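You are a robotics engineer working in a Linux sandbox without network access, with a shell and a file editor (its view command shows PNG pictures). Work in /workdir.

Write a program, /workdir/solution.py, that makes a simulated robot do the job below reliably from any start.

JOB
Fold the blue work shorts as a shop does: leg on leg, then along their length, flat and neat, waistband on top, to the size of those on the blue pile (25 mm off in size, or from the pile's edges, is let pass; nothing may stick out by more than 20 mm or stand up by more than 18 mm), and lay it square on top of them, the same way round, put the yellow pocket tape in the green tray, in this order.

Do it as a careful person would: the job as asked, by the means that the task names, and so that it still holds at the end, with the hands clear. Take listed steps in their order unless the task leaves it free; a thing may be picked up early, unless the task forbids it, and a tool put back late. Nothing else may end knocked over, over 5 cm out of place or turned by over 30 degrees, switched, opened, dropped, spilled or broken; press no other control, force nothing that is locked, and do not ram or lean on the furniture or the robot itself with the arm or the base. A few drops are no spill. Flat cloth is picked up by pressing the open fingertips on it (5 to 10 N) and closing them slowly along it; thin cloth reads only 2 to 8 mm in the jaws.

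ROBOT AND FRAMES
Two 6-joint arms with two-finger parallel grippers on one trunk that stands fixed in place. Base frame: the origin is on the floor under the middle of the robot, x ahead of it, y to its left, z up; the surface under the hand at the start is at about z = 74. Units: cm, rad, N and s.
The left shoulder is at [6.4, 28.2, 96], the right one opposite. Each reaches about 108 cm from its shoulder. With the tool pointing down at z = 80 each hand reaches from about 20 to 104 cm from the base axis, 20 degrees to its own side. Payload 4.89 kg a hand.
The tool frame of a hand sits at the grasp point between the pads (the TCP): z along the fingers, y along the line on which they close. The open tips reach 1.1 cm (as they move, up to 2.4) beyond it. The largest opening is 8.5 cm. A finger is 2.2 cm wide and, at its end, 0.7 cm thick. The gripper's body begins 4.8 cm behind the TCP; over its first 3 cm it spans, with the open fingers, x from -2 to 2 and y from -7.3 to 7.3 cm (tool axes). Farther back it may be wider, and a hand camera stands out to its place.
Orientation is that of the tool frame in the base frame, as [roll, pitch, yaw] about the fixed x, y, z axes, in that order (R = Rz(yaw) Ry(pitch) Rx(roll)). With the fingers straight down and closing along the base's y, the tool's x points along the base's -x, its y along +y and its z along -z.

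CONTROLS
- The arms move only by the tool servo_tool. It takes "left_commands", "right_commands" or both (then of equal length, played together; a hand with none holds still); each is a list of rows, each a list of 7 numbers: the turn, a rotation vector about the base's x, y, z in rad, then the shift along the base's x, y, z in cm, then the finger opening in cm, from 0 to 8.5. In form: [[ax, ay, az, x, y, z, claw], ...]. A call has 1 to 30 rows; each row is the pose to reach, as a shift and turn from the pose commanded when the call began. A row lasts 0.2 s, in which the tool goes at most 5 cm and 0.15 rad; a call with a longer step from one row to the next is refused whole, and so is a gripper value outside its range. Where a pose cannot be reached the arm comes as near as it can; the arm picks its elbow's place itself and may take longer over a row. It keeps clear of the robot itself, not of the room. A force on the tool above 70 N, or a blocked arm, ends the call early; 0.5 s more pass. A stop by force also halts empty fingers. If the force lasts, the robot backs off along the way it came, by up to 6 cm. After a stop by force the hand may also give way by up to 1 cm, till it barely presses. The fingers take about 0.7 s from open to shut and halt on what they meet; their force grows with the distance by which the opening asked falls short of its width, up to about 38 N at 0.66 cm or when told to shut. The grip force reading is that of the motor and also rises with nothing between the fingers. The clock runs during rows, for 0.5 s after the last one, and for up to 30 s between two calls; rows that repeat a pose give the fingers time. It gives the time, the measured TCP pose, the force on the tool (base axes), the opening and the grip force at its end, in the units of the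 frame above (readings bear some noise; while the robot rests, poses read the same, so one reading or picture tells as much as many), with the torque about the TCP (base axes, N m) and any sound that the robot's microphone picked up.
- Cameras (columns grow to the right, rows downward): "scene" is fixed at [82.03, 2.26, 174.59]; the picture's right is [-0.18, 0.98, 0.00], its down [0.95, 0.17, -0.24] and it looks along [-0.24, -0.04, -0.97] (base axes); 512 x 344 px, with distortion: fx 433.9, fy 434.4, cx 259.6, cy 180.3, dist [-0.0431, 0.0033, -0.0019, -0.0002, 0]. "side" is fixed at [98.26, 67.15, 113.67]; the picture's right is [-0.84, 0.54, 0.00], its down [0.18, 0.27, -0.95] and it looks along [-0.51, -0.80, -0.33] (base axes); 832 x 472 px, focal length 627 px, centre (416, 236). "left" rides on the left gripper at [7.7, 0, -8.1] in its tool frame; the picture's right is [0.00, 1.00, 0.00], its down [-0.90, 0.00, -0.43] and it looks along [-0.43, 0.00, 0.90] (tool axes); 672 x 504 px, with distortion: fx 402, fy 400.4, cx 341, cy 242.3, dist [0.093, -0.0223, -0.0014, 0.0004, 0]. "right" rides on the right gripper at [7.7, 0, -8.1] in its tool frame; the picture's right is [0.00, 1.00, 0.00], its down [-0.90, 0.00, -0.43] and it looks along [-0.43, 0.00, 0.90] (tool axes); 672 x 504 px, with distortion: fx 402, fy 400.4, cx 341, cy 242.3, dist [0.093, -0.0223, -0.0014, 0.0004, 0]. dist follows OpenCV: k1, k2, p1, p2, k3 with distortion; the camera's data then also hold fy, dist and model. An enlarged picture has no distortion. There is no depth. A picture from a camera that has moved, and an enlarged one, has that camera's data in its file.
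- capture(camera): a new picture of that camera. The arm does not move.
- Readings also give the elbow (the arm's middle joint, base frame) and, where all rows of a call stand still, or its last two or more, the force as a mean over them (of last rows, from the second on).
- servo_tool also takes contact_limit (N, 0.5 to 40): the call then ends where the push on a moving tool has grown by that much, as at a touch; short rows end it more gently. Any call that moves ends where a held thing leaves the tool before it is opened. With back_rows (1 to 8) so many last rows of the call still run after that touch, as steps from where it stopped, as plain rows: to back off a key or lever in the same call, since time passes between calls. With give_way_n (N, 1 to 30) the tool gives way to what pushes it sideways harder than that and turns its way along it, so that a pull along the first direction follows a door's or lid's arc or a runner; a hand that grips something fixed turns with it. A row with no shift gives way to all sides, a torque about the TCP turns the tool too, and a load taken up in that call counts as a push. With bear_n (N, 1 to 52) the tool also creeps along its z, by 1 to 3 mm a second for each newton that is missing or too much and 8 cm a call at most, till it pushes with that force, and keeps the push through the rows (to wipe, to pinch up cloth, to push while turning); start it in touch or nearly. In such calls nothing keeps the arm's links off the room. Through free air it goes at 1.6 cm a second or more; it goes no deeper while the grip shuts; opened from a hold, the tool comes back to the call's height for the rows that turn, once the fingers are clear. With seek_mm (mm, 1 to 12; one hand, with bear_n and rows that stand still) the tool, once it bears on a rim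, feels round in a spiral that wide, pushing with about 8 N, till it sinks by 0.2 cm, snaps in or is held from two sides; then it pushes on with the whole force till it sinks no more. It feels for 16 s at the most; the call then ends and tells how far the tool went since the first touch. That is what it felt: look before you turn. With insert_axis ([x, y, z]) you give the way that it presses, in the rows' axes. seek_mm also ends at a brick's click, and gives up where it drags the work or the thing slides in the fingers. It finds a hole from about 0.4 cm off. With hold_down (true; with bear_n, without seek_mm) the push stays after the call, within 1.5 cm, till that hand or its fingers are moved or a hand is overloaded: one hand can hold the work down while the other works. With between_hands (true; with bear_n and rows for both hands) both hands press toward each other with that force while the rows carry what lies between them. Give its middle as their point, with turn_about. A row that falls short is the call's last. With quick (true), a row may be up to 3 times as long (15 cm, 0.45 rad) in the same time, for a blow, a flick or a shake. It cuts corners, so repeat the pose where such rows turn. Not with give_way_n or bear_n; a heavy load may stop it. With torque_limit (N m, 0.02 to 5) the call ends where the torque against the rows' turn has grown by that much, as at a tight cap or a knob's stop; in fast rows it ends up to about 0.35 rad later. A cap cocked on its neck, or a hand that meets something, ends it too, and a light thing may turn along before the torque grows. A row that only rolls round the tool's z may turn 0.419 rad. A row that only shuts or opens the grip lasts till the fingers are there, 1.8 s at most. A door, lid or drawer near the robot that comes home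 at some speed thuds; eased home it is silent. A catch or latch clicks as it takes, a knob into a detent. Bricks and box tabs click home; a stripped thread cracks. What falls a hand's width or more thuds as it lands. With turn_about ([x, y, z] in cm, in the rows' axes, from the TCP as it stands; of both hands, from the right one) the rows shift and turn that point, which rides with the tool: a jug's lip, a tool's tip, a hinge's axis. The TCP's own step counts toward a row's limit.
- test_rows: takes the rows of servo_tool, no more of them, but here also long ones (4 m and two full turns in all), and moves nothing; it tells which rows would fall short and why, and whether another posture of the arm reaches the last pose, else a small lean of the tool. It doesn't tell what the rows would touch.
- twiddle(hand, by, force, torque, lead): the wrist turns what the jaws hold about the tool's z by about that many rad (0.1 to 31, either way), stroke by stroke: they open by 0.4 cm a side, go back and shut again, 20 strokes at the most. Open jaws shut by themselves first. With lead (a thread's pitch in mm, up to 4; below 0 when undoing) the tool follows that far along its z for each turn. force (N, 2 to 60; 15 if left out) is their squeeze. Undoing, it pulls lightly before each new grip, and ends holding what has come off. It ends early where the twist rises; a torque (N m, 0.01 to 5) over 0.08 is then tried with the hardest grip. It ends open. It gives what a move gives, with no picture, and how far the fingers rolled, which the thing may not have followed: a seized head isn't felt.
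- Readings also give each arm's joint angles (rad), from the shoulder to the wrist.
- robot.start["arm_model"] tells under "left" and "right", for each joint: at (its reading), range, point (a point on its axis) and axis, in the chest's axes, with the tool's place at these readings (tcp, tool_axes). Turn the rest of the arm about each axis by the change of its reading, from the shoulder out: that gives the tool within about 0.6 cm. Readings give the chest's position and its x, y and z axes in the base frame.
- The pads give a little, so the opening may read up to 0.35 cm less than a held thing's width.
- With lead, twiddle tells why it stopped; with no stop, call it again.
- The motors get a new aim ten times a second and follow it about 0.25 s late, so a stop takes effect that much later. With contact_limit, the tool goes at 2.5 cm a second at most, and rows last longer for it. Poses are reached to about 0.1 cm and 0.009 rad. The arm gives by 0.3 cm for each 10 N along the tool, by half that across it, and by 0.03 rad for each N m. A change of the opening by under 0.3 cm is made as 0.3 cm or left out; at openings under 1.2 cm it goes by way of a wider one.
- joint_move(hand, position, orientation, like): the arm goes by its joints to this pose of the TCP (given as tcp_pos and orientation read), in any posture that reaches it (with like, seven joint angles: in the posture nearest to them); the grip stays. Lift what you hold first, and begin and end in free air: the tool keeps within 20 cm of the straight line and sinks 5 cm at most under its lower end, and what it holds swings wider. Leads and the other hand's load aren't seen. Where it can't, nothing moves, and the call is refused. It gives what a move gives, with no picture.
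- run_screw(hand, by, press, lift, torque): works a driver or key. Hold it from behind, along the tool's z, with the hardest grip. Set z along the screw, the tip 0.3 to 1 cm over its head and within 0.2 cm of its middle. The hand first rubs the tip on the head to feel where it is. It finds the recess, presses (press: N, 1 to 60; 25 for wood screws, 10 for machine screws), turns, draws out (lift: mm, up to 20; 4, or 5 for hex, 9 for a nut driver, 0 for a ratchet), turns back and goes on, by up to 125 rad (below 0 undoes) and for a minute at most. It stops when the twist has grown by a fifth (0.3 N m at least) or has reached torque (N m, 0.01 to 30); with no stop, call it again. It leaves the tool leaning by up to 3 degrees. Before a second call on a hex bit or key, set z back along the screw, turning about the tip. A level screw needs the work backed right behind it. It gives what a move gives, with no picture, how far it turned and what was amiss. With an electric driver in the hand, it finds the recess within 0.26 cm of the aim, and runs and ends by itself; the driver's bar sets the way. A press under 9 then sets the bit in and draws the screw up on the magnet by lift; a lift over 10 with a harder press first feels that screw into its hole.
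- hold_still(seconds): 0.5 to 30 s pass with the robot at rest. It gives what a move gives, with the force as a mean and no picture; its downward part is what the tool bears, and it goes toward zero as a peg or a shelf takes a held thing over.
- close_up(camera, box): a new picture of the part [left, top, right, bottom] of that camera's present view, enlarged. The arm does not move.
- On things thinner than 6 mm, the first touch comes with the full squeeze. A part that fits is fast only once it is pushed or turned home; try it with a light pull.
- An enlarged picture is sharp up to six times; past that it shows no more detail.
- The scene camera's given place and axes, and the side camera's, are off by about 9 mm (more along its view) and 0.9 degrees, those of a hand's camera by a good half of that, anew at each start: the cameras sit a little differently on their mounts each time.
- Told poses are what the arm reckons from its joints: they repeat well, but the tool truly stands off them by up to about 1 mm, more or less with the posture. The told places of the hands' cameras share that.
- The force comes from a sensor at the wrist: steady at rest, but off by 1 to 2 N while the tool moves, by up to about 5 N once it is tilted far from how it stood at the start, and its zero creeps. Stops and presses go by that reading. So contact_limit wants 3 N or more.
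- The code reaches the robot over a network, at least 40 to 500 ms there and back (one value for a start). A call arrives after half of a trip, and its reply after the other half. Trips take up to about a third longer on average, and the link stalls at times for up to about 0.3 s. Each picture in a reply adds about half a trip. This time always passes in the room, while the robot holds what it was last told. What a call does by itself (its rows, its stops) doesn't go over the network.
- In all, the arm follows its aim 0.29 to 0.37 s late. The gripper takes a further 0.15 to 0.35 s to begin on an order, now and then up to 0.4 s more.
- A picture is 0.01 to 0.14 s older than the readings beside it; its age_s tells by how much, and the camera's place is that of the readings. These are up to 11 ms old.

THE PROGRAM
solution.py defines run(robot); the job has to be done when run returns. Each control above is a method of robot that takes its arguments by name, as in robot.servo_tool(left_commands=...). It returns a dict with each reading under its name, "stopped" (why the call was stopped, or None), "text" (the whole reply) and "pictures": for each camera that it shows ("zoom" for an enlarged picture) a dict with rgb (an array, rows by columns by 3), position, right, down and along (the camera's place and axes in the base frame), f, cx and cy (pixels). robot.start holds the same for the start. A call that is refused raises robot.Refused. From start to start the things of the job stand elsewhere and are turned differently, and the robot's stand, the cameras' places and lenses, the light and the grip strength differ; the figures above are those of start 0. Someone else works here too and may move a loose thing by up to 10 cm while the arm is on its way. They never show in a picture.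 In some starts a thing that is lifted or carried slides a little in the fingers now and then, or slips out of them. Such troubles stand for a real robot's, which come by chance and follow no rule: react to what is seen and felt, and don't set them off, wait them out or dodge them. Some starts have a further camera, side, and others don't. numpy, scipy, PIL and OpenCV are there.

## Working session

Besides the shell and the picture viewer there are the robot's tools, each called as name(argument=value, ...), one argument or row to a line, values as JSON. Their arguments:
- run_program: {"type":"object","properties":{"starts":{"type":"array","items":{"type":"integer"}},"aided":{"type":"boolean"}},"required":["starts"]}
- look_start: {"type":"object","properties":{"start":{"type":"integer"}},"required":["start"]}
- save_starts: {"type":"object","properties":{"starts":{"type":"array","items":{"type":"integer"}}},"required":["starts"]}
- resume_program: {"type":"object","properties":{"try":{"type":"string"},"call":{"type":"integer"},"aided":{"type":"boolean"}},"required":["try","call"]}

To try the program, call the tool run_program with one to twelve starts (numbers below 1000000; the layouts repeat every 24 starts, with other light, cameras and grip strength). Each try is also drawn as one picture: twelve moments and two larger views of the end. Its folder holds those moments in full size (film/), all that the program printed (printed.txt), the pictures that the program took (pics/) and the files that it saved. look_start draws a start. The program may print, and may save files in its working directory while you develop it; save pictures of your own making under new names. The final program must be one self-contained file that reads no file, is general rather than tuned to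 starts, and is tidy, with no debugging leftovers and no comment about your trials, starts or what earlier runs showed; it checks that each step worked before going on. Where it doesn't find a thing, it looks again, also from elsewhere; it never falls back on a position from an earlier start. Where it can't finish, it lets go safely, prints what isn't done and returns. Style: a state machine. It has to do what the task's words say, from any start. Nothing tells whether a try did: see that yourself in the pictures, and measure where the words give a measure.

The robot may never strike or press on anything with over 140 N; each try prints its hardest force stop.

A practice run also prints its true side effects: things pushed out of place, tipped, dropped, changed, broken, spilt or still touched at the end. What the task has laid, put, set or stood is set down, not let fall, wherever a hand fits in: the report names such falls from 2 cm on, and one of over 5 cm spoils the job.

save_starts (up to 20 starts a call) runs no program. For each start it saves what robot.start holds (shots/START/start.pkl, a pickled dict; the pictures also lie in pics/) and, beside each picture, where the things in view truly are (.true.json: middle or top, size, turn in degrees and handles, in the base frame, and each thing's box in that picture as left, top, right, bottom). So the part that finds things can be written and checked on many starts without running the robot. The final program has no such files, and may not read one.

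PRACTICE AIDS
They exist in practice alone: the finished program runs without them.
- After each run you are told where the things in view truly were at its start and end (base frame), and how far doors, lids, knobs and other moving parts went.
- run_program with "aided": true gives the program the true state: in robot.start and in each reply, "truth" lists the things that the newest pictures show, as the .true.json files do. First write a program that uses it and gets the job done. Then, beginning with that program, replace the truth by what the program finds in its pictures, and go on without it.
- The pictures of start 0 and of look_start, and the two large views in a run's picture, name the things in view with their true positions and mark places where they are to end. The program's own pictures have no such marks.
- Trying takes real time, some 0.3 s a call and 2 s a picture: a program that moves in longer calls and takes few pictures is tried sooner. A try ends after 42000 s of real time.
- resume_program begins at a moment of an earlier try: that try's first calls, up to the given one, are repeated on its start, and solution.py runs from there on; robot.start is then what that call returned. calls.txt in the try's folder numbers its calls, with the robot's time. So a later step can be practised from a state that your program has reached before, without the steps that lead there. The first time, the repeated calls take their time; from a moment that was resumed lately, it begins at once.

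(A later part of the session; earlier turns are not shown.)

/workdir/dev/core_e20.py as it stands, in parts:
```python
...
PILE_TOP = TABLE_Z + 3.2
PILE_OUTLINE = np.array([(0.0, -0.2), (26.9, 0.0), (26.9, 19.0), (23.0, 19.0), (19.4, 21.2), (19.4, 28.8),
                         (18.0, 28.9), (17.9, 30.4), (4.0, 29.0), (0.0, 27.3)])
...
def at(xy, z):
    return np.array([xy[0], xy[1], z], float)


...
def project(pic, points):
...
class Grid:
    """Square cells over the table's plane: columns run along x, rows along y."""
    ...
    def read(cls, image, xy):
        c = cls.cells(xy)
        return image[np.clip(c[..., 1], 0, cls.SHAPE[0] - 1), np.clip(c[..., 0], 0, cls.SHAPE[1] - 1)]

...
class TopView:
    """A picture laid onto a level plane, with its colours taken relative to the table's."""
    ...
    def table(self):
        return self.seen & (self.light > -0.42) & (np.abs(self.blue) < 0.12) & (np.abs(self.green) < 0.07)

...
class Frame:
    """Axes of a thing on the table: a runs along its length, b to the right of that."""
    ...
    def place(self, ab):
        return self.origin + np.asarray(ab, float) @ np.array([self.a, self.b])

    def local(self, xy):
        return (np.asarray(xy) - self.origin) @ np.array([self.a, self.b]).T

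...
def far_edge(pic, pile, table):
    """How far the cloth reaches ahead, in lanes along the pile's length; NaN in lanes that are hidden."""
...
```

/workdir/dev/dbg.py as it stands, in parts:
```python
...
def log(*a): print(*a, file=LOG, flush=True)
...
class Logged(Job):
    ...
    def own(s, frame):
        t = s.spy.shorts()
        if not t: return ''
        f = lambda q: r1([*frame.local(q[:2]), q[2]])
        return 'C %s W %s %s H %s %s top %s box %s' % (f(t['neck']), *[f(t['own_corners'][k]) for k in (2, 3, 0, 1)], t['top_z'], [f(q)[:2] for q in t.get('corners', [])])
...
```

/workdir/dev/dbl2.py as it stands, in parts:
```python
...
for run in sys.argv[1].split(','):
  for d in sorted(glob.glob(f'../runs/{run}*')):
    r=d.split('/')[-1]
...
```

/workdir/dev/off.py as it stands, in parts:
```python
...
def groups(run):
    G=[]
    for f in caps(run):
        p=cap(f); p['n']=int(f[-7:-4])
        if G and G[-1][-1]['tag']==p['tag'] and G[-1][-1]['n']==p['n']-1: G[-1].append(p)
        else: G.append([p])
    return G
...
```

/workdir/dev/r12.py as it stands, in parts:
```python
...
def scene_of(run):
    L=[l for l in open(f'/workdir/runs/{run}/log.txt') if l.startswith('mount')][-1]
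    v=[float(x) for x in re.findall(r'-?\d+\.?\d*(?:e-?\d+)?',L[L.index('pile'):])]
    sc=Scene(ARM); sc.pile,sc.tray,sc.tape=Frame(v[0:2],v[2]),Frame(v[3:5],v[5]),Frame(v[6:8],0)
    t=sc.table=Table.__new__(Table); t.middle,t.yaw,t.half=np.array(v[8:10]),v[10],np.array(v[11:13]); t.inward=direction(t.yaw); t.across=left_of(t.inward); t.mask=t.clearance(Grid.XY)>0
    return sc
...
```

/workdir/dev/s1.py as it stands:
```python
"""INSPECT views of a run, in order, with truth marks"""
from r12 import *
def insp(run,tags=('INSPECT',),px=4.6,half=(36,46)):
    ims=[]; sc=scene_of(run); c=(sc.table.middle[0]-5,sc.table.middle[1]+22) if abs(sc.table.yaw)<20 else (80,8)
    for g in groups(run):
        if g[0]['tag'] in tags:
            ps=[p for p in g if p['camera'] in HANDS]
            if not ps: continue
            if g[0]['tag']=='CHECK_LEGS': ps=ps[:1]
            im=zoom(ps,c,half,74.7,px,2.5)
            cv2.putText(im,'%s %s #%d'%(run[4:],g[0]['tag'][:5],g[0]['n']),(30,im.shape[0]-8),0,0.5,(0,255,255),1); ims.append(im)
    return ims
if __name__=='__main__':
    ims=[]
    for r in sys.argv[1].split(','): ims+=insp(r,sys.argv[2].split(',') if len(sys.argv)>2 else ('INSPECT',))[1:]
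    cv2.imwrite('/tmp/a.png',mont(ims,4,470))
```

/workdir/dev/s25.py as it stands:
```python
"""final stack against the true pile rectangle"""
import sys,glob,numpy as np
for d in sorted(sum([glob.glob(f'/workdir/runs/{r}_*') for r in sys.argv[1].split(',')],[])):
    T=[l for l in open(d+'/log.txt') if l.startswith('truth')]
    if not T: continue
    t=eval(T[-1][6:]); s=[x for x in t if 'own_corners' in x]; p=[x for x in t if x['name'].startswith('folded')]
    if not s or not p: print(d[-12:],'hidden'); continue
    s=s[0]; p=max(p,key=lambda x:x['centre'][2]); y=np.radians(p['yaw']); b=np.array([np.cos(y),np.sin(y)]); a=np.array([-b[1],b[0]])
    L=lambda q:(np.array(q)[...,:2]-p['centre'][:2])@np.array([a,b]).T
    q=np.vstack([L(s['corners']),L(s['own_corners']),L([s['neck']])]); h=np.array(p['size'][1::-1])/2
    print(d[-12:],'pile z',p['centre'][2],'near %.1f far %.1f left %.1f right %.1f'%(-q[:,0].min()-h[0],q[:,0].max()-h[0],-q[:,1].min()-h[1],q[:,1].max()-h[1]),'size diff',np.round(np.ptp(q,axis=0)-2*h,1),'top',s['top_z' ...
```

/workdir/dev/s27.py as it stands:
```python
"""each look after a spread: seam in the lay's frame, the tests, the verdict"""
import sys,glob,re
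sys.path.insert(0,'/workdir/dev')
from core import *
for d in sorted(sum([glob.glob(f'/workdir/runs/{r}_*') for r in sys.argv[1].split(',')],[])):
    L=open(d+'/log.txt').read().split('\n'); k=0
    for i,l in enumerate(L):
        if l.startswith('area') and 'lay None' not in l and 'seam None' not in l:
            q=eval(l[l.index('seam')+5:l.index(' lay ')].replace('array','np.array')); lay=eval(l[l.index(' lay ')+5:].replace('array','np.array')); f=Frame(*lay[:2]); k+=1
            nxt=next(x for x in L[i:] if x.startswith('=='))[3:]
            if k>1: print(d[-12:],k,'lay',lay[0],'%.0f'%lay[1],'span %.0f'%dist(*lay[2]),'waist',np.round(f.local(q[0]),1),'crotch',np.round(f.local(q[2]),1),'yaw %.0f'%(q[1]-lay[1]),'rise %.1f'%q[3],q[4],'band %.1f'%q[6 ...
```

View /tmp/a.png

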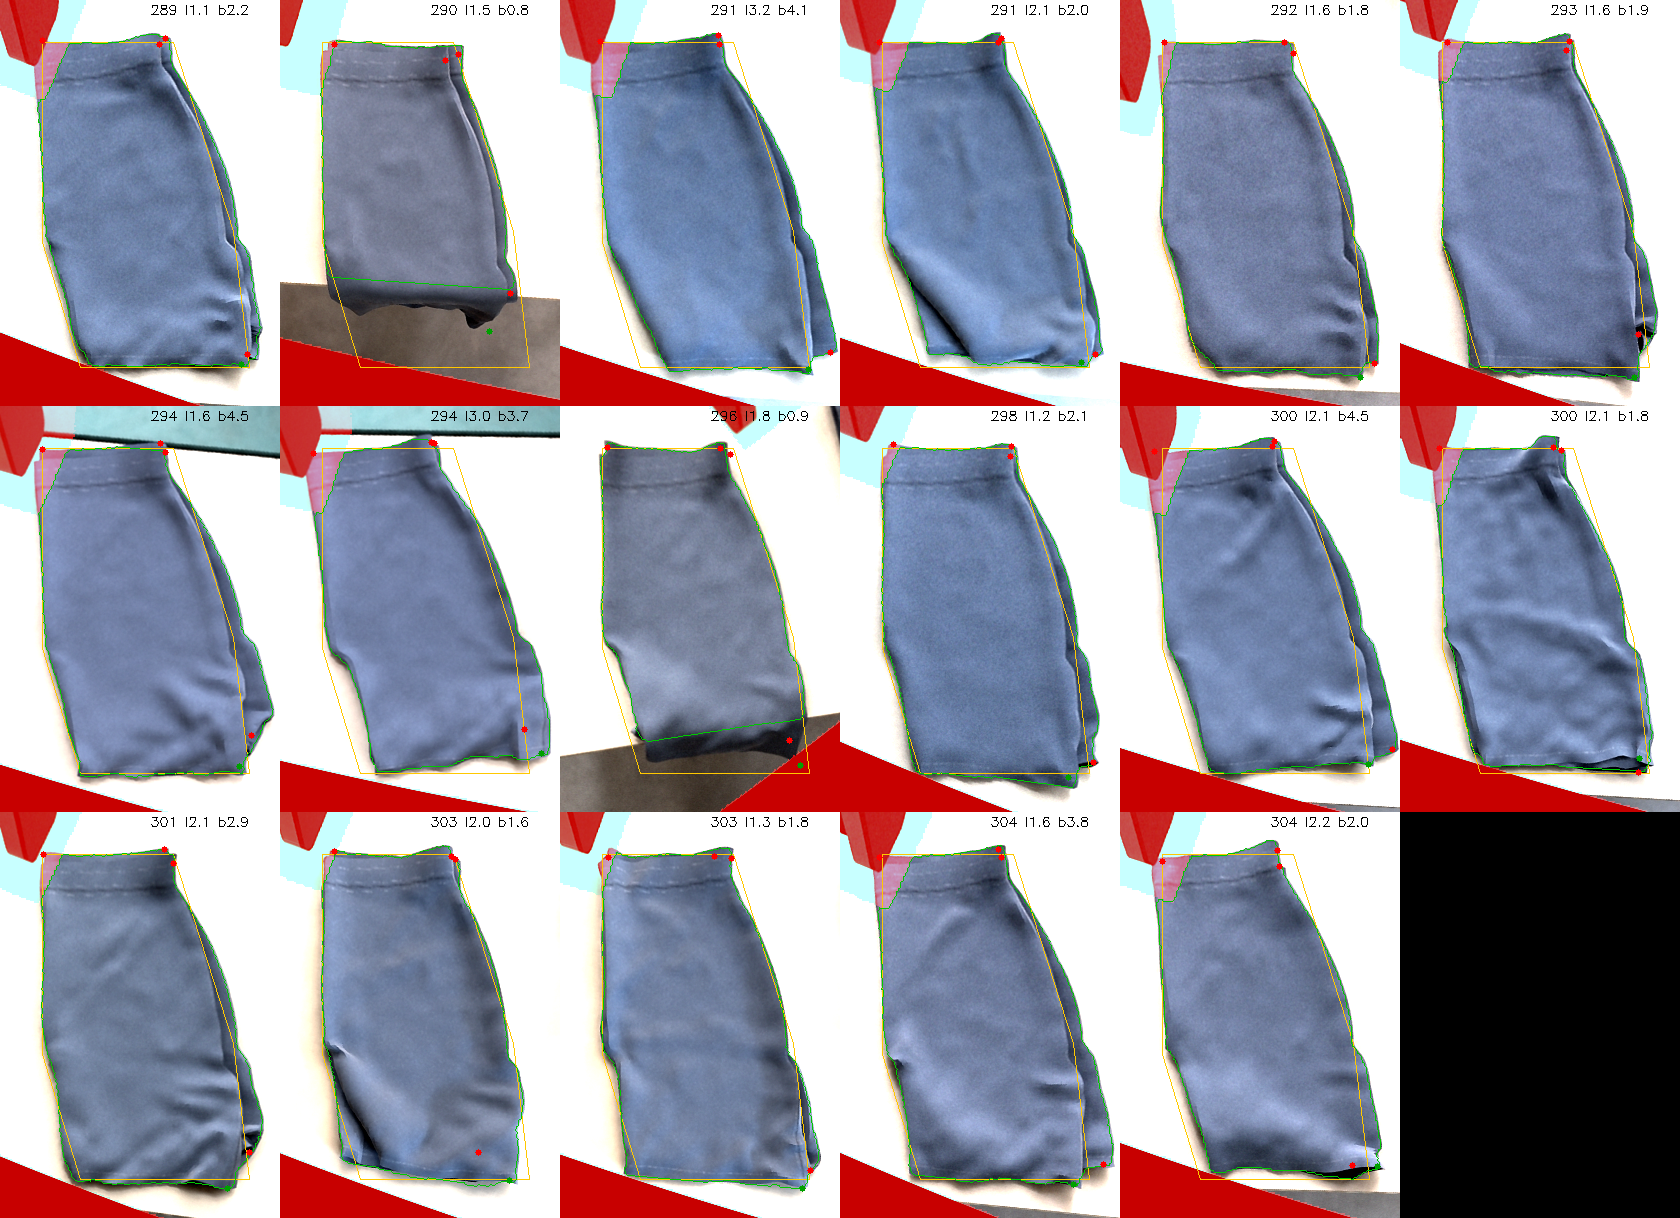

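```bash
cd /workdir/dev; cat > fl.py <<'EOF'
from r12 import *
import glob
tiles=[]
for run in sys.argv[1].split(','):
  for d in sorted(glob.glob(f'../runs/{run}*')):
    r=d.split('/')[-1]
    L=[l for l in open(d+'/log.txt') if l.startswith('lacks')]
    if not L: continue
    sc=scene_of(r); v=[float(x) for x in re.findall(r'-?\d+\.?\d*',L[-1][L[-1].index('pile'):])]; P=Frame(v[:2],v[2])
    caps=[p for g in groups(r) for p in g if p['tag'] in('FOLD','FLING') and p['camera']=='scene']
    for k,p in enumerate(caps):
        e=far_edge(p,P,sc.table)
        if p['tag']=='FOLD': base=e; print(r,'base',e)
        else:
            s=[t for t in p['truth'] if 'own_corners' in t]; own=P.local(np.array(s[0]['own_corners']+[s[0]['neck']])[:,:2]) if s else np.zeros((5,2))
            print('    gain',e-base,'C,W',own[[4,2,3],0])
        if k<3 and len(sys.argv)>2:
            S=8; a,b=np.meshgrid(np.arange(44,0,-1/S),np.arange(-6,34,1/S),indexing='ij'); XY=P.place(np.dstack([a,b]))
            px,_=project(p,np.dstack([XY,np.full(a.shape,PILE_TOP)])); im=cv2.remap(p['rgb'][...,::-1],px,None,cv2.INTER_CUBIC); im=np.uint8(255*(im/255.)**0.7)
            v=TopView(p,PILE_TOP,sc.table.mask); im[~Grid.read(v.seen,XY),2]=200
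            q=lambda ab:np.int32(np.c_[(np.array(ab)[:,1]+6)*S,(44-np.array(ab)[:,0])*S])
            cv2.polylines(im,[q(PILE_OUTLINE)],True,(0,200,255),1)
            for x,b in zip(e,np.arange(4,14.1)):
                if x==x: cv2.circle(im,tuple(map(int,q([(x,b)])[0])),2,(0,255,0),-1)
            tiles.append(im)
if tiles:
    while len(tiles)%3: tiles.append(tiles[0]*0)
    cv2.imwrite('/tmp/a.png',np.vstack([np.hstack(tiles[i:i+3]) for i in range(0,len(tiles),3)]))
EOF
python3 fl.py 025,022,021,020; python3 fl.py 025_start289,025_start290 1 >/dev/null; python3 s25.py 020,021,022
```

```text
025_start289 base [37.  37.2 37.5 37.5 37.8 38.  38.2 38.5 38.8 39.  39.2]
    gain [  0.    0.    0.    0.    0.    0.    0.  -12.5 -12.2 -12.2   0. ] C,W [27.  28.6 26.8]
    gain [  0.    0.    0.    0.    0.    0.    0.  -12.8 -12.5 -12.5 -12.8] C,W [27.8 28.6 28.7]
    gain [-10.8 -11.2 -11.8 -11.8 -11.8 -11.8 -12.  -11.8 -11.5 -11.5 -11.8] C,W [29.4 30.3 29.3]
    gain [  0.    0.    0.    0.  -12.8   0.  -13.  -13.  -12.8 -12.8 -12.5] C,W [27.9 28.6 27.9]
    gain [  0.    0.  -12.2 -12.2   0.    0.  -12.8 -12.8 -12.5 -12.2 -12.2] C,W [28.4 29.  28.9]
    gain [-10.8 -11.  -11.8 -11.5 -11.5 -11.8 -12.  -11.8 -11.8 -11.5 -11.5] C,W [29.9 30.5 29.2]
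025_start290 base [27.  26.8 26.8 26.8 26.5 26.5 26.5 26.2 26.2 26.  25.8]
    gain [3.  3.  3.  2.8 2.8 3.  3.  3.2 3.5 3.8 4. ] C,W [31.8 31.2 30.8]
    gain [3.  3.  3.  3.  3.  3.  3.  3.5 3.5 3.8 4.2] C,W [31.8 31.3 30.9]
    gain [3.  3.2 3.  2.8 2.5 2.5 2.5 2.8 2.8 3.2 3.5] C,W [31.1 31.3 30.4]
    gain [3.  3.2 3.2 3.  3.2 3.2 3.  3.5 3.5 3.8 4. ] C,W [31.8 31.3 30.8]
    gain [3.  3.2 3.  3.  3.  3.  3.  3.2 3.2 3.5 4. ] C,W [31.8 31.3 30.6]
    gain [2.  2.2 2.2 2.  2.5 2.2 2.2 2.5 2.5 3.  3. ] C,W [28.9 31.  29. ]
025_start291 base [nan nan nan nan nan nan nan nan nan nan nan]
    gain [nan nan nan nan nan nan nan nan nan nan nan] C,W [32.3 33.5 33.9]
025_start292 base [27.5 27.8 27.5 27.2 27.5 27.2 27.5 27.2 27.2 27.2 27. ]
    gain [4.5 4.2 4.5 4.8 4.5 4.8 4.8 5.  5.  5.2 5.2] C,W [33.1 31.8 32.1]
025_start293 base [nan nan nan nan nan nan nan nan nan nan nan]
    gain [nan nan nan nan nan nan nan nan nan nan nan] C,W [32.6 32.4 33.6]
025_start294 base [ nan  nan  nan 27.2 27.2 27.  27.2 27.2 27.  27.  27. ]
    gain [nan nan nan 4.8 4.8 5.2 5.  5.  5.5 6.2 6.5] C,W [28.8 33.4 24.8]
025_start296 base [28.2 28.  28.2 28.  27.8 28.  27.8 27.5 27.5 27.  26.5]
    gain [4.8 4.8 4.2 4.5 4.8 4.2 4.5 5.  5.  5.8 6. ] C,W [33.2 32.7 27.8]
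025_start298 base [nan nan nan nan nan nan nan nan nan nan nan]
    gain [nan nan nan nan nan nan nan nan nan nan nan] C,W [33.3 32.7 33.6]
025_start300 base [28.2 28.  28.  28.2 28.2 28.  28.  28.2 28.2 28.  28. ]
    gain [5.2 5.5 5.8 5.5 5.5 5.5 5.8 5.5 5.8 6.  7. ] C,W [33.5 34.2 33.6]
025_start301 base [ nan  nan  nan  nan  nan  nan  nan 25.8 25.8 25.5 25.8]
    gain [nan nan nan nan nan nan nan nan nan nan nan] C,W [33.1 32.1 33.7]
025_start303 base [24.8  nan  nan  nan  nan  nan  nan  nan  nan  nan  nan]
    gain [nan nan nan nan nan nan nan nan nan nan nan] C,W [34.2 33.5 32.7]
025_start303 base [24.8  nan  nan  nan  nan  nan  nan  nan  nan  nan  nan]
    gain [nan nan nan nan nan nan nan nan nan nan nan] C,W [33.  33.  32.5]
025_start304 base [nan nan nan nan nan nan nan nan nan nan nan]
    gain [nan nan nan nan nan nan nan nan nan nan nan] C,W [27.1 29.8 27.6]
022_start170 base [27.5 27.2 27.2 27.2 27.2 27.2 27.  27.  26.8 26.8 26.8]
    gain [4.  4.  3.8 3.5 3.5 3.2 3.5 3.5 3.5 3.8 3.8] C,W [33.2 31.5 31.8]
022_start180 base [30.  30.  29.8 30.  30.  30.  29.8 30.  30.  30.  29.8]
    gain [5.2 5.2 6.  5.8 6.  6.  6.8 6.8 7.  7.2 7.5] C,W [33.3 33.5 35. ]
022_start183 base [25.8 25.8 25.5 25.5 25.5 25.5 25.2 25.2 25.2 25.  25. ]
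    gain [4.8 4.8 5.2 5.2 5.2 5.5 5.8 5.8 6.  6.2 6.2] C,W [33.  31.4 33.8]
022_start190 base [nan nan nan nan nan nan nan nan nan nan nan]
    gain [nan nan nan nan nan nan nan nan nan nan nan] C,W [32.1 32.8 32.5]
021_start121 base [nan nan nan nan nan nan nan nan nan nan nan]
    gain [nan nan nan nan nan nan nan nan nan nan nan] C,W [29.5 31.2 29.2]
021_start124 base [27.2 27.2 27.2 27.2 27.  27.2 27.  27.  27.  26.8 27. ]
    gain [4.  3.8 4.  4.  4.5 4.2 4.2 4.5 4.8 5.2 5.5] C,W [32.4 32.6 32.5]
021_start129 base [nan nan nan nan nan nan nan nan nan nan nan]
    gain [nan nan nan nan nan nan nan nan nan nan nan] C,W [32.6 32.5 33.4]
021_start140 base [ nan 28.2 28.2 28.  28.  28.  28.  28.  28.  27.8 27.8]
    gain [nan nan nan nan nan nan nan nan nan nan nan] C,W [32.9 32.7 32.5]
021_start158 base [nan nan nan nan nan nan nan nan nan nan nan]
    gain [nan nan nan nan nan nan nan nan nan nan nan] C,W [32.4 32.1 32.6]
020_start123 base [24.8 24.5 24.5 24.5 24.5 24.5 24.2 24.2 24.2 24.2 24.2]
    gain [5.5 5.5 5.5 5.5 5.5 5.5 5.8 5.8 6.  6.2 6.8] C,W [34.2 33.5 31. ]
020_start126 base [ nan 26.  25.8 25.8 25.8 25.8 25.5 25.5 25.5 25.5 25.2]
    gain [nan 4.  4.2 4.5 4.8 4.5 5.  5.5 5.5 5.8 6. ] C,W [29.5 32.7 27.5]
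020_start127 base [28.8 28.5 28.5 28.2 28.5 28.5 28.2 28.2 28.  28.  28. ]
    gain [4.  4.  4.  4.2 4.  4.  4.2 4.5 4.8 4.8 4.8] C,W [32.6 32.5 32.2]
020_start152 base [23.8 23.8 23.5 23.5 23.5 23.2 23.  23.2 23.  23.  23. ]
    gain [nan nan 4.  4.2 4.  4.2 4.5 4.  4.2 4.2 4.5] C,W [32.9 32.4 31.5]
020_start123 pile z 76.4 near 0.0 far 0.3 left -0.2 right -0.6 size diff [ 0.3 -0.8] top 80.1 centre [-1.1 -1.7]
020_start126 pile z 76.4 near 0.7 far -0.4 left 0.2 right -0.4 size diff [ 0.2 -0.2] top 80.2 centre [-2.  -1.7]
020_start127 pile z 76.4 near 1.1 far -1.1 left 0.6 right -0.2 size diff [-0.   0.4] top 80.2 centre [-2.  -2.1]
020_start152 pile z 76.4 near 1.2 far -0.4 left -0.1 right -1.1 size diff [ 0.8 -1.2] top 80.1 centre [-2.  -1.6]
021_start121 pile z 76.4 near 0.1 far 0.1 left -0.4 right -0.5 size diff [ 0.2 -1. ] top 80.1 centre [-1.7 -1.5]
021_start124 pile z 76.4 near 0.3 far -1.3 left -0.6 right -1.0 size diff [-0.9 -1.6] top 80.9 centre [-1.8 -1.5]
021_start129 pile z 76.4 near 0.6 far -0.5 left 0.0 right 0.5 size diff [0.1 0.5] top 80.0 centre [-2.  -2.1]
021_start140 pile z 76.4 near 0.3 far -0.5 left -0.4 right -0.2 size diff [-0.2 -0.6] top 79.9 centre [-1.6 -1.5]
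021_start158 pile z 76.4 near 0.7 far -1.2 left -0.8 right -1.0 size diff [-0.5 -1.8] top 80.1 centre [-1.9 -1.7]
022_start170 pile z 76.4 near 1.3 far -0.3 left 0.2 right -1.9 size diff [ 1.  -1.7] top 80.4 centre [-2.  -2.4]
022_start180 pile z 76.4 near -0.9 far 1.8 left 0.5 right 0.7 size diff [0.9 1.2] top 80.2 centre [-1.2 -1.8]
022_start183 pile z 76.4 near 0.1 far -0.1 left -1.0 right -0.7 size diff [-0.  -1.7] top 80.0 centre [-1.5 -2. ]
022_start190 pile z 76.4 near -0.2 far -0.4 left -1.3 right -2.9 size diff [-0.6 -4.3] top 80.0 centre [-1.8 -1.7]
```

View /tmp/a.png

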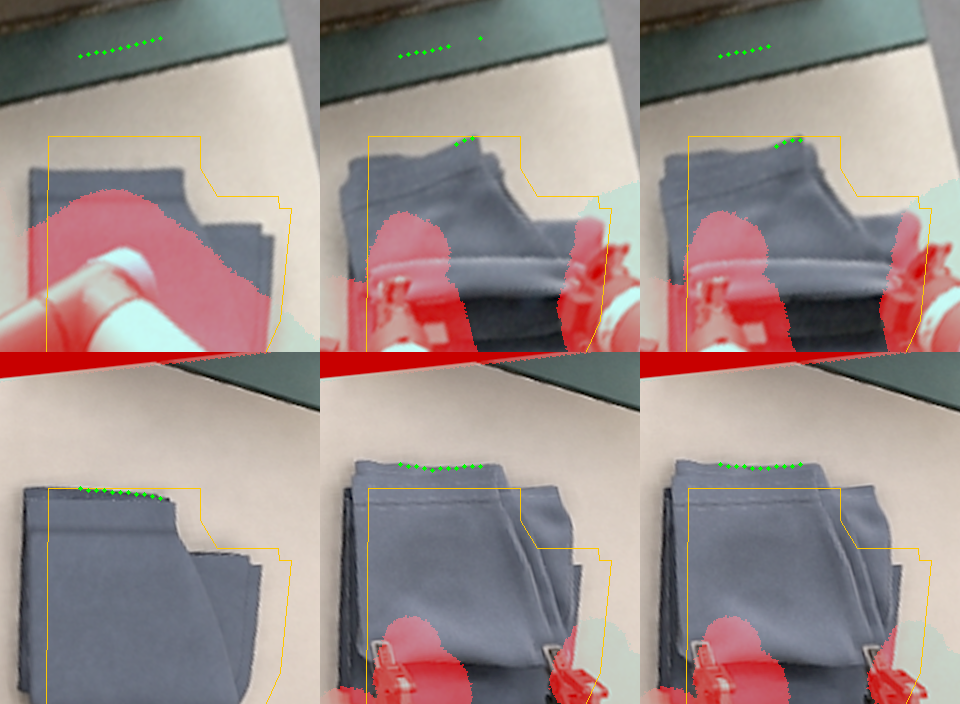

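```bash
cd /workdir/runs; for d in 025_*; do awk -v d=$d '/^==/{tag=$2} /^     !/{print d, tag, substr($0,1,230)} /TROUBLE/{print d, tag, $0}' $d/log.txt; done | cut -c7-260 | head -70; python3 - <<'EOF'
import glob,re,numpy as np,collections
mx=collections.defaultdict(list)
for d in sorted(glob.glob('/workdir/runs/025_*')):
    tag=''
    for l in open(d+'/log.txt'):
        if l.startswith('=='): tag=l.split()[1]
        for m in re.findall(r'F\[([^\]]*)\]',l): mx[tag].append((round(float(np.linalg.norm([float(x) for x in m.split()])),1),d[-3:]))
for k,v in mx.items(): print(k,sorted(v)[-3:])
EOF
```

```text
art292 PARK_TAPE TROUBLE Trouble('the tape is not in the fingers')
art292 LAY_DOUBLED      ! left hand out of reach, approached as far as the arm can: row 23 (row 23: the arm would meet the other arm; short by 1.4 cm and 0.0 rad)
art292 LAY_DOUBLED      ! right hand out of reach, approached as far as the arm can: row 6 (row 6: the arm would meet the other arm; short by 1.9 cm and 0.0 rad)
art293 LAY_DOUBLED      ! right hand out of reach, approached as far as the arm can: row 7 (row 7: the arm would meet the other arm; short by 0.3 cm and 0.017 rad)
art294 PARK_TAPE TROUBLE Trouble('the tape is not in the fingers')
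art298 LAY_DOUBLED      ! right hand out of reach, approached as far as the arm can: row 7 (row 7: the arm would meet the other arm; short by 1.0 cm and 0.087 rad)
art301 PARK_TAPE TROUBLE Trouble('the tape is not in the fingers')
art303 LAY_DOUBLED      ! right hand out of reach, approached as far as the arm can: row 7 (row 7: the arm would meet the other arm; short by 1.1 cm and 0.087 rad)
art303 LAY_DOUBLED      ! right hand out of reach, approached as far as the arm can: row 6 (row 6: the arm would meet the other arm; short by 1.1 cm and 0.0 rad)
SURVEY [(1.9, '292'), (1.9, '304'), (2.1, '292')]
CALIBRATE [(1.9, '291'), (2.2, '304'), (2.7, '292')]
PARK_TAPE [(2.0, '293'), (2.1, '293'), (2.3, '291')]
INSPECT [(1.9, '294'), (1.9, '294'), (2.0, '294')]
LIFT_HEAP [(8.3, '301'), (8.6, '300'), (9.5, '290')]
TAKE_TAIL [(8.7, '304'), (9.3, '300'), (10.1, '300')]
SPREAD [(7.3, '290'), (7.8, '303'), (8.8, '293')]
REGRIP [(9.1, '300'), (9.3, '300'), (9.6, '289')]
LEG_ON_LEG [(8.7, '294'), (9.0, '294'), (9.0, '304')]
LAY_DOUBLED [(9.2, '291'), (10.2, '303'), (10.5, '303')]
CHECK_LEGS [(1.9, '294'), (1.9, '294'), (2.1, '291')]
FOLD [(8.1, '293'), (8.2, '301'), (8.5, '303')]
FLING [(12.9, '293'), (13.8, '293'), (15.6, '293')]
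STACK [(8.7, '289'), (10.0, '289'), (11.0, '293')]
SMOOTH [(3.6, '292'), (4.2, '294'), (6.0, '296')]
CHECK_STACK [(1.2, '303'), (1.3, '296'), (2.2, '294')]
STOW_TAPE [(2.0, '290'), (2.0, '298'), (2.1, '304')]
CHECK_TAPE [(1.3, '296'), (1.7, '290'), (1.8, '303')]
UNSTACK [(0.6, '303'), (1.2, '303'), (8.6, '303')]
```

```bash
cd /workdir/dev; python3 s27.py 025 | cut -c1-250; python3 s1.py 025_start300 INSPECT
```

```text
025_start289 2 lay [57. 12.] 0 span 58 waist [36.2  4.2] crotch [7.1 1.3] yaw -6 rise 29.2 [[0.1, 1.0, 2.0], [-0.4, 0.2, 1.2]] band 6.0 notch 7.2 LEG_ON_LEG
025_start290 2 lay [65. 22.] -0 span 58 waist [34.7  3.3] crotch [6.3 1.4] yaw -4 rise 28.5 [[0.2, 1.1, 1.9], [-0.6, 0.2, 2.0]] band 4.3 notch 6.2 LEG_ON_LEG
025_start291 2 lay [51. 18.] 0 span 58 waist [40.9 -0.3] crotch [11.6 -0.6] yaw -1 rise 29.3 [[-0.8, 0.3, 1.1], [-0.6, 1.0, 2.2]] band 5.7 notch 10.8 LEG_ON_LEG
025_start291 3 lay [51. 18.] 0 span 58 waist [39.2  1.4] crotch [10.1  0.8] yaw -1 rise 29.1 [[-0.4, 1.0, 2.4], [-0.3, 0.2, 1.0]] band 5.2 notch 9.2 LEG_ON_LEG
025_start292 2 lay [55. 24.] -0 span 58 waist [37.   2.5] crotch [8.3 0.9] yaw -3 rise 28.7 [[-0.7, 0.6, 2.1], [0.3, 1.0, 1.6]] band 6.0 notch 8.1 LEG_ON_LEG
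025_start293 2 lay [61. 18.] -0 span 58 waist [39.2 -1.8] crotch [10.1 -0.9] yaw 2 rise 29.1 [[0.1, 1.4, 2.5], [-0.3, 0.6, 1.7]] band 5.2 notch 9.6 LEG_ON_LEG
025_start294 2 lay [39. 14.] 0 span 57 waist [32.9  5.2] crotch [4.1 1.2] yaw -8 rise 29.1 [[-0.3, 0.9, 1.9], [0.0, 0.6, 1.6]] band 5.5 notch 4.1 LEG_ON_LEG
025_start294 3 lay [39. 12.] 0 span 58 waist [33.7  4.9] crotch [4.8 1.6] yaw -7 rise 29.0 [[-1.0, 0.2, 1.3], [-0.8, 0.3, 1.6]] band 5.0 notch 4.9 LEG_ON_LEG
025_start296 2 lay [69. 20.] -46 span 58 waist [34.8  4.8] crotch [6.  2.3] yaw -5 rise 28.9 [[-0.2, 0.1, 0.9], [-0.7, -0.1, 3.9]] band 5.5 notch 6.0 LEG_ON_LEG
025_start298 2 lay [57. 12.] -0 span 58 waist [39.  -1.4] crotch [ 9.9 -0.5] yaw 2 rise 29.1 [[-0.1, 1.2, 2.3], [-0.3, 0.2, 1.8]] band 5.5 notch 9.5 LEG_ON_LEG
025_start300 2 lay [51. 18.] 0 span 58 waist [35.4  4.5] crotch [6.8 1.3] yaw -6 rise 28.8 [[-0.5, 0.8, 1.8], [-1.4, 0.3, 1.4]] band 5.5 notch 6.7 LEG_ON_LEG
025_start300 3 lay [51. 18.] 0 span 52 waist [29.1 11.6] crotch [2.3 5.3] yaw -13 rise 27.5 [[0.0, 0.6, 1.4], [-0.9, -1.7, -3.0]] band 4.2 notch 2.3 REGRIP
025_start300 4 lay [51. 18.] 0 span 58 waist [36.7  1.4] crotch [5.6 6.7] yaw 10 rise 31.5 [[-6.4, 1.1, 6.1], [-5.7, -4.0, -4.0]] band 4.6 notch 6.4 REGRIP
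025_start300 5 lay [51. 18.] 0 span 58 waist [34.9  8.5] crotch [6.8 3.9] yaw -9 rise 28.5 [[-0.7, 0.6, 1.9], [-5.5, -0.6, 1.9]] band 4.0 notch 6.3 REGRIP
025_start300 6 lay [51. 18.] 0 span 58 waist [40.5 12.9] crotch [ 2.2 12.9] yaw 0 rise 38.2 [[-10.9, -7.5, -8.4], [-10.9, -13.3, -12.2]] band 4.0 notch 0.2 REGRIP
025_start300 7 lay [51. 18.] 0 span 58 waist [35.7 -4.2] crotch [ 7.3 -1.4] yaw 6 rise 28.5 [[0.1, -0.1, -0.1], [-1.1, -0.2, 0.7]] band 5.0 notch 6.8 LEG_ON_LEG
025_start301 2 lay [51. 18.] -1 span 58 waist [31.3  6.5] crotch [3.3 0.7] yaw -12 rise 28.5 [[-0.7, 0.7, 1.8], [0.4, 0.4, 4.3]] band 5.0 notch 3.3 LEG_ON_LEG
025_start303 2 lay [55. 16.] 0 span 58 waist [34.6  5.3] crotch [6.  1.8] yaw -7 rise 28.8 [[-0.3, 1.2, 2.1], [-0.1, 0.5, 2.2]] band 5.2 notch 6.0 LEG_ON_LEG
025_start303 3 lay [55. 16.] 0 span 48 waist [43.2 12.2] crotch [ 5.  12.2] yaw 0 rise 38.2 [[-10.9, -12.3, -9.6], [-10.9, -11.1, -8.1]] band 4.0 notch -2.0 REGRIP
025_start303 4 lay [55. 16.] 0 span 58 waist [39.2 -4.8] crotch [10.3 -3.1] yaw 3 rise 28.9 [[-7.9, -5.0, -5.6], [0.3, 0.5, 2.0]] band 5.3 notch 9.9 REGRIP
025_start303 5 lay [55. 16.] 0 span 58 waist [40.1  0.6] crotch [11.5 -0.1] yaw -1 rise 28.6 [[-1.4, -0.9, -0.4], [0.5, 0.8, 2.1]] band 4.7 notch 10.8 LEG_ON_LEG
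025_start304 2 lay [57. 12.] 0 span 58 waist [34.3  7.2] crotch [5.5 1.4] yaw -11 rise 29.3 [[-0.7, 0.6, 1.7], [0.4, 0.8, 2.7]] band 6.0 notch 5.5 LEG_ON_LEG
025_start304 3 lay [57. 12.] 0 span 50 waist [36.2  1.9] crotch [27.4 -2.8] yaw -28 rise 10.0 [[-10.9, -14.8, -17.0], [9.1, 11.2, -17.0]] band 4.0 notch -1.8 REGRIP
025_start304 4 lay [57. 12.] 0 span 58 waist [37.4 -3.6] crotch [ 9.3 -3. ] yaw 1 rise 28.1 [[-9.1, -7.5, -6.2], [-0.6, 0.7, 2.1]] band 4.6 notch 8.7 REGRIP
025_start304 5 lay [57. 12.] 0 span 58 waist [37.5 -3.2] crotch [ 9.6 -2.1] yaw 2 rise 27.9 [[-0.6, -1.0, -0.7], [-0.6, 1.0, 2.3]] band 4.1 notch 8.9 LEG_ON_LEG
```

View /tmp/a.png

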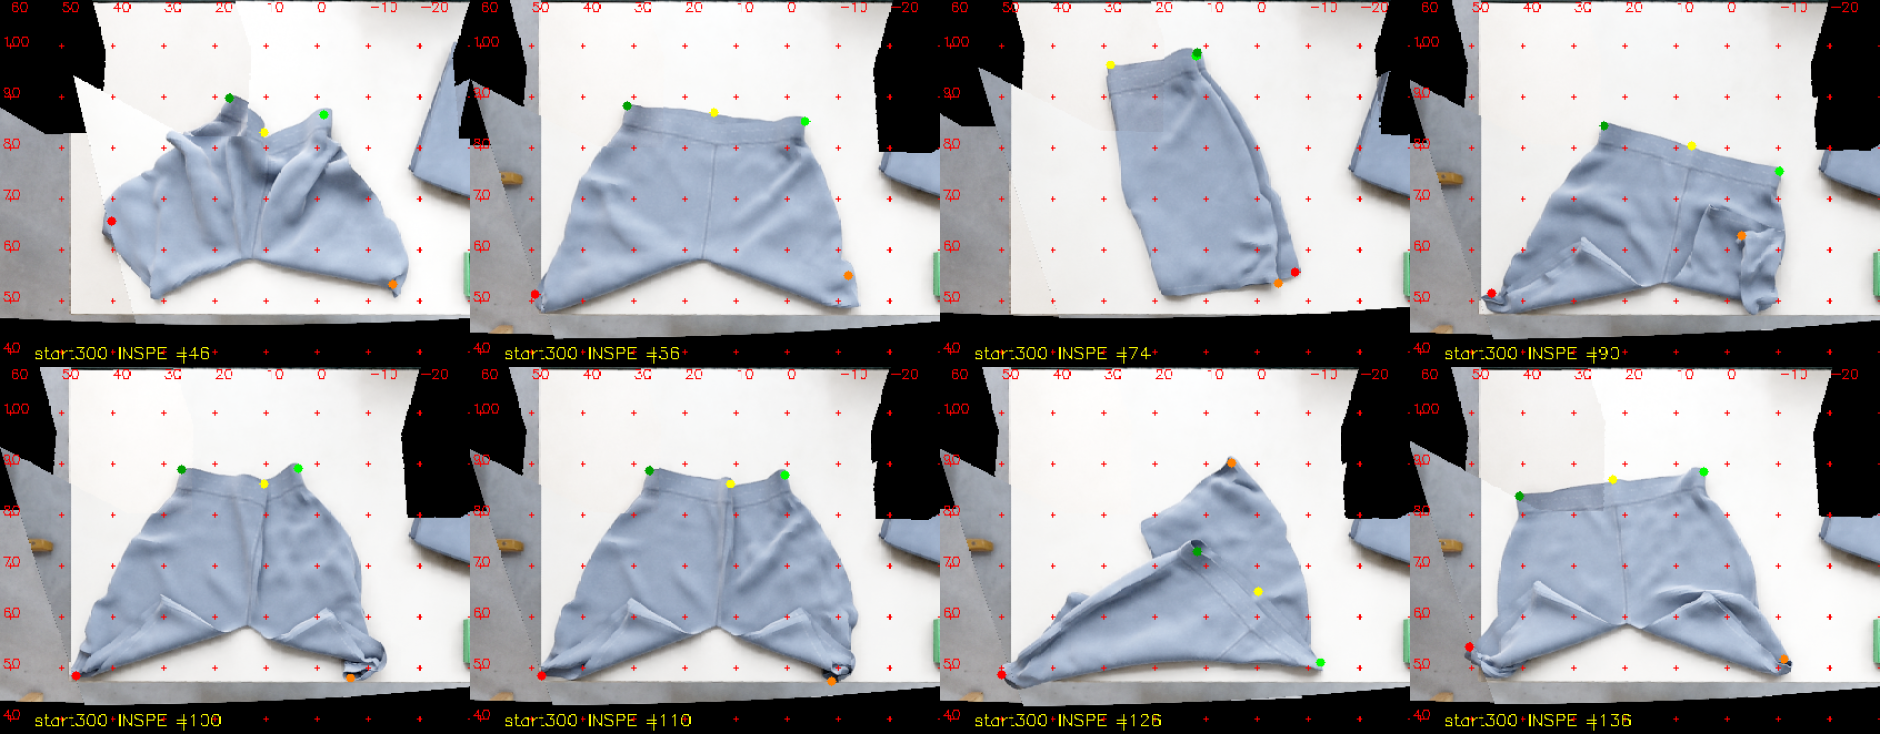

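```bash
cd /workdir/dev; cat > sd.py <<'EOF'
from r12 import *
import glob
tiles=[]
for run in sys.argv[1].split(','):
  for d in sorted(glob.glob(f'../runs/{run}*')):
    r=d.split('/')[-1]
    L=[l for l in open(d+'/log.txt') if l.startswith('lacks')]
    if not L: continue
    v=[float(x) for x in re.findall(r'-?\d+\.?\d*',L[-1][L[-1].index('pile'):])]; P=Frame(v[:2],v[2])
    caps=[p for g in groups(r) for p in g if p['tag']=='CHECK_STACK' and p['camera']=='side']
    for p in caps[-1:]:
        px,_=project(p,np.array([at(P.place(ab),z) for ab in PILE_OUTLINE for z in (74,82)])); lo,hi=np.maximum(px.min(0)-12,0).astype(int),(px.max(0)+12).astype(int)
        im=p['rgb'][lo[1]:hi[1],lo[0]:hi[0],::-1]; k=min(600/im.shape[1],300/im.shape[0]); im=cv2.resize(im,None,fx=k,fy=k,interpolation=cv2.INTER_CUBIC); im=np.uint8(255*(im/255.)**0.6)
        t=np.zeros((300,600,3),np.uint8); t[:im.shape[0],:im.shape[1]]=im[:300,:600]
        s=[x for x in p['truth'] if 'own_corners' in x]
        cv2.putText(t,f"{r[-3:]} {s[0]['top_z'] if s else ''} cam {P.local(np.array(p['position'][:2])).round(0)}",(4,14),0,0.5,(0,0,255),1); tiles.append(t)
while len(tiles)%3: tiles.append(tiles[0]*0)
cv2.imwrite('/tmp/a.png',np.vstack([np.hstack(tiles[i:i+3]) for i in range(0,len(tiles),3)]))
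EOF
python3 sd.py 025,022
```

```text
(no output)
```

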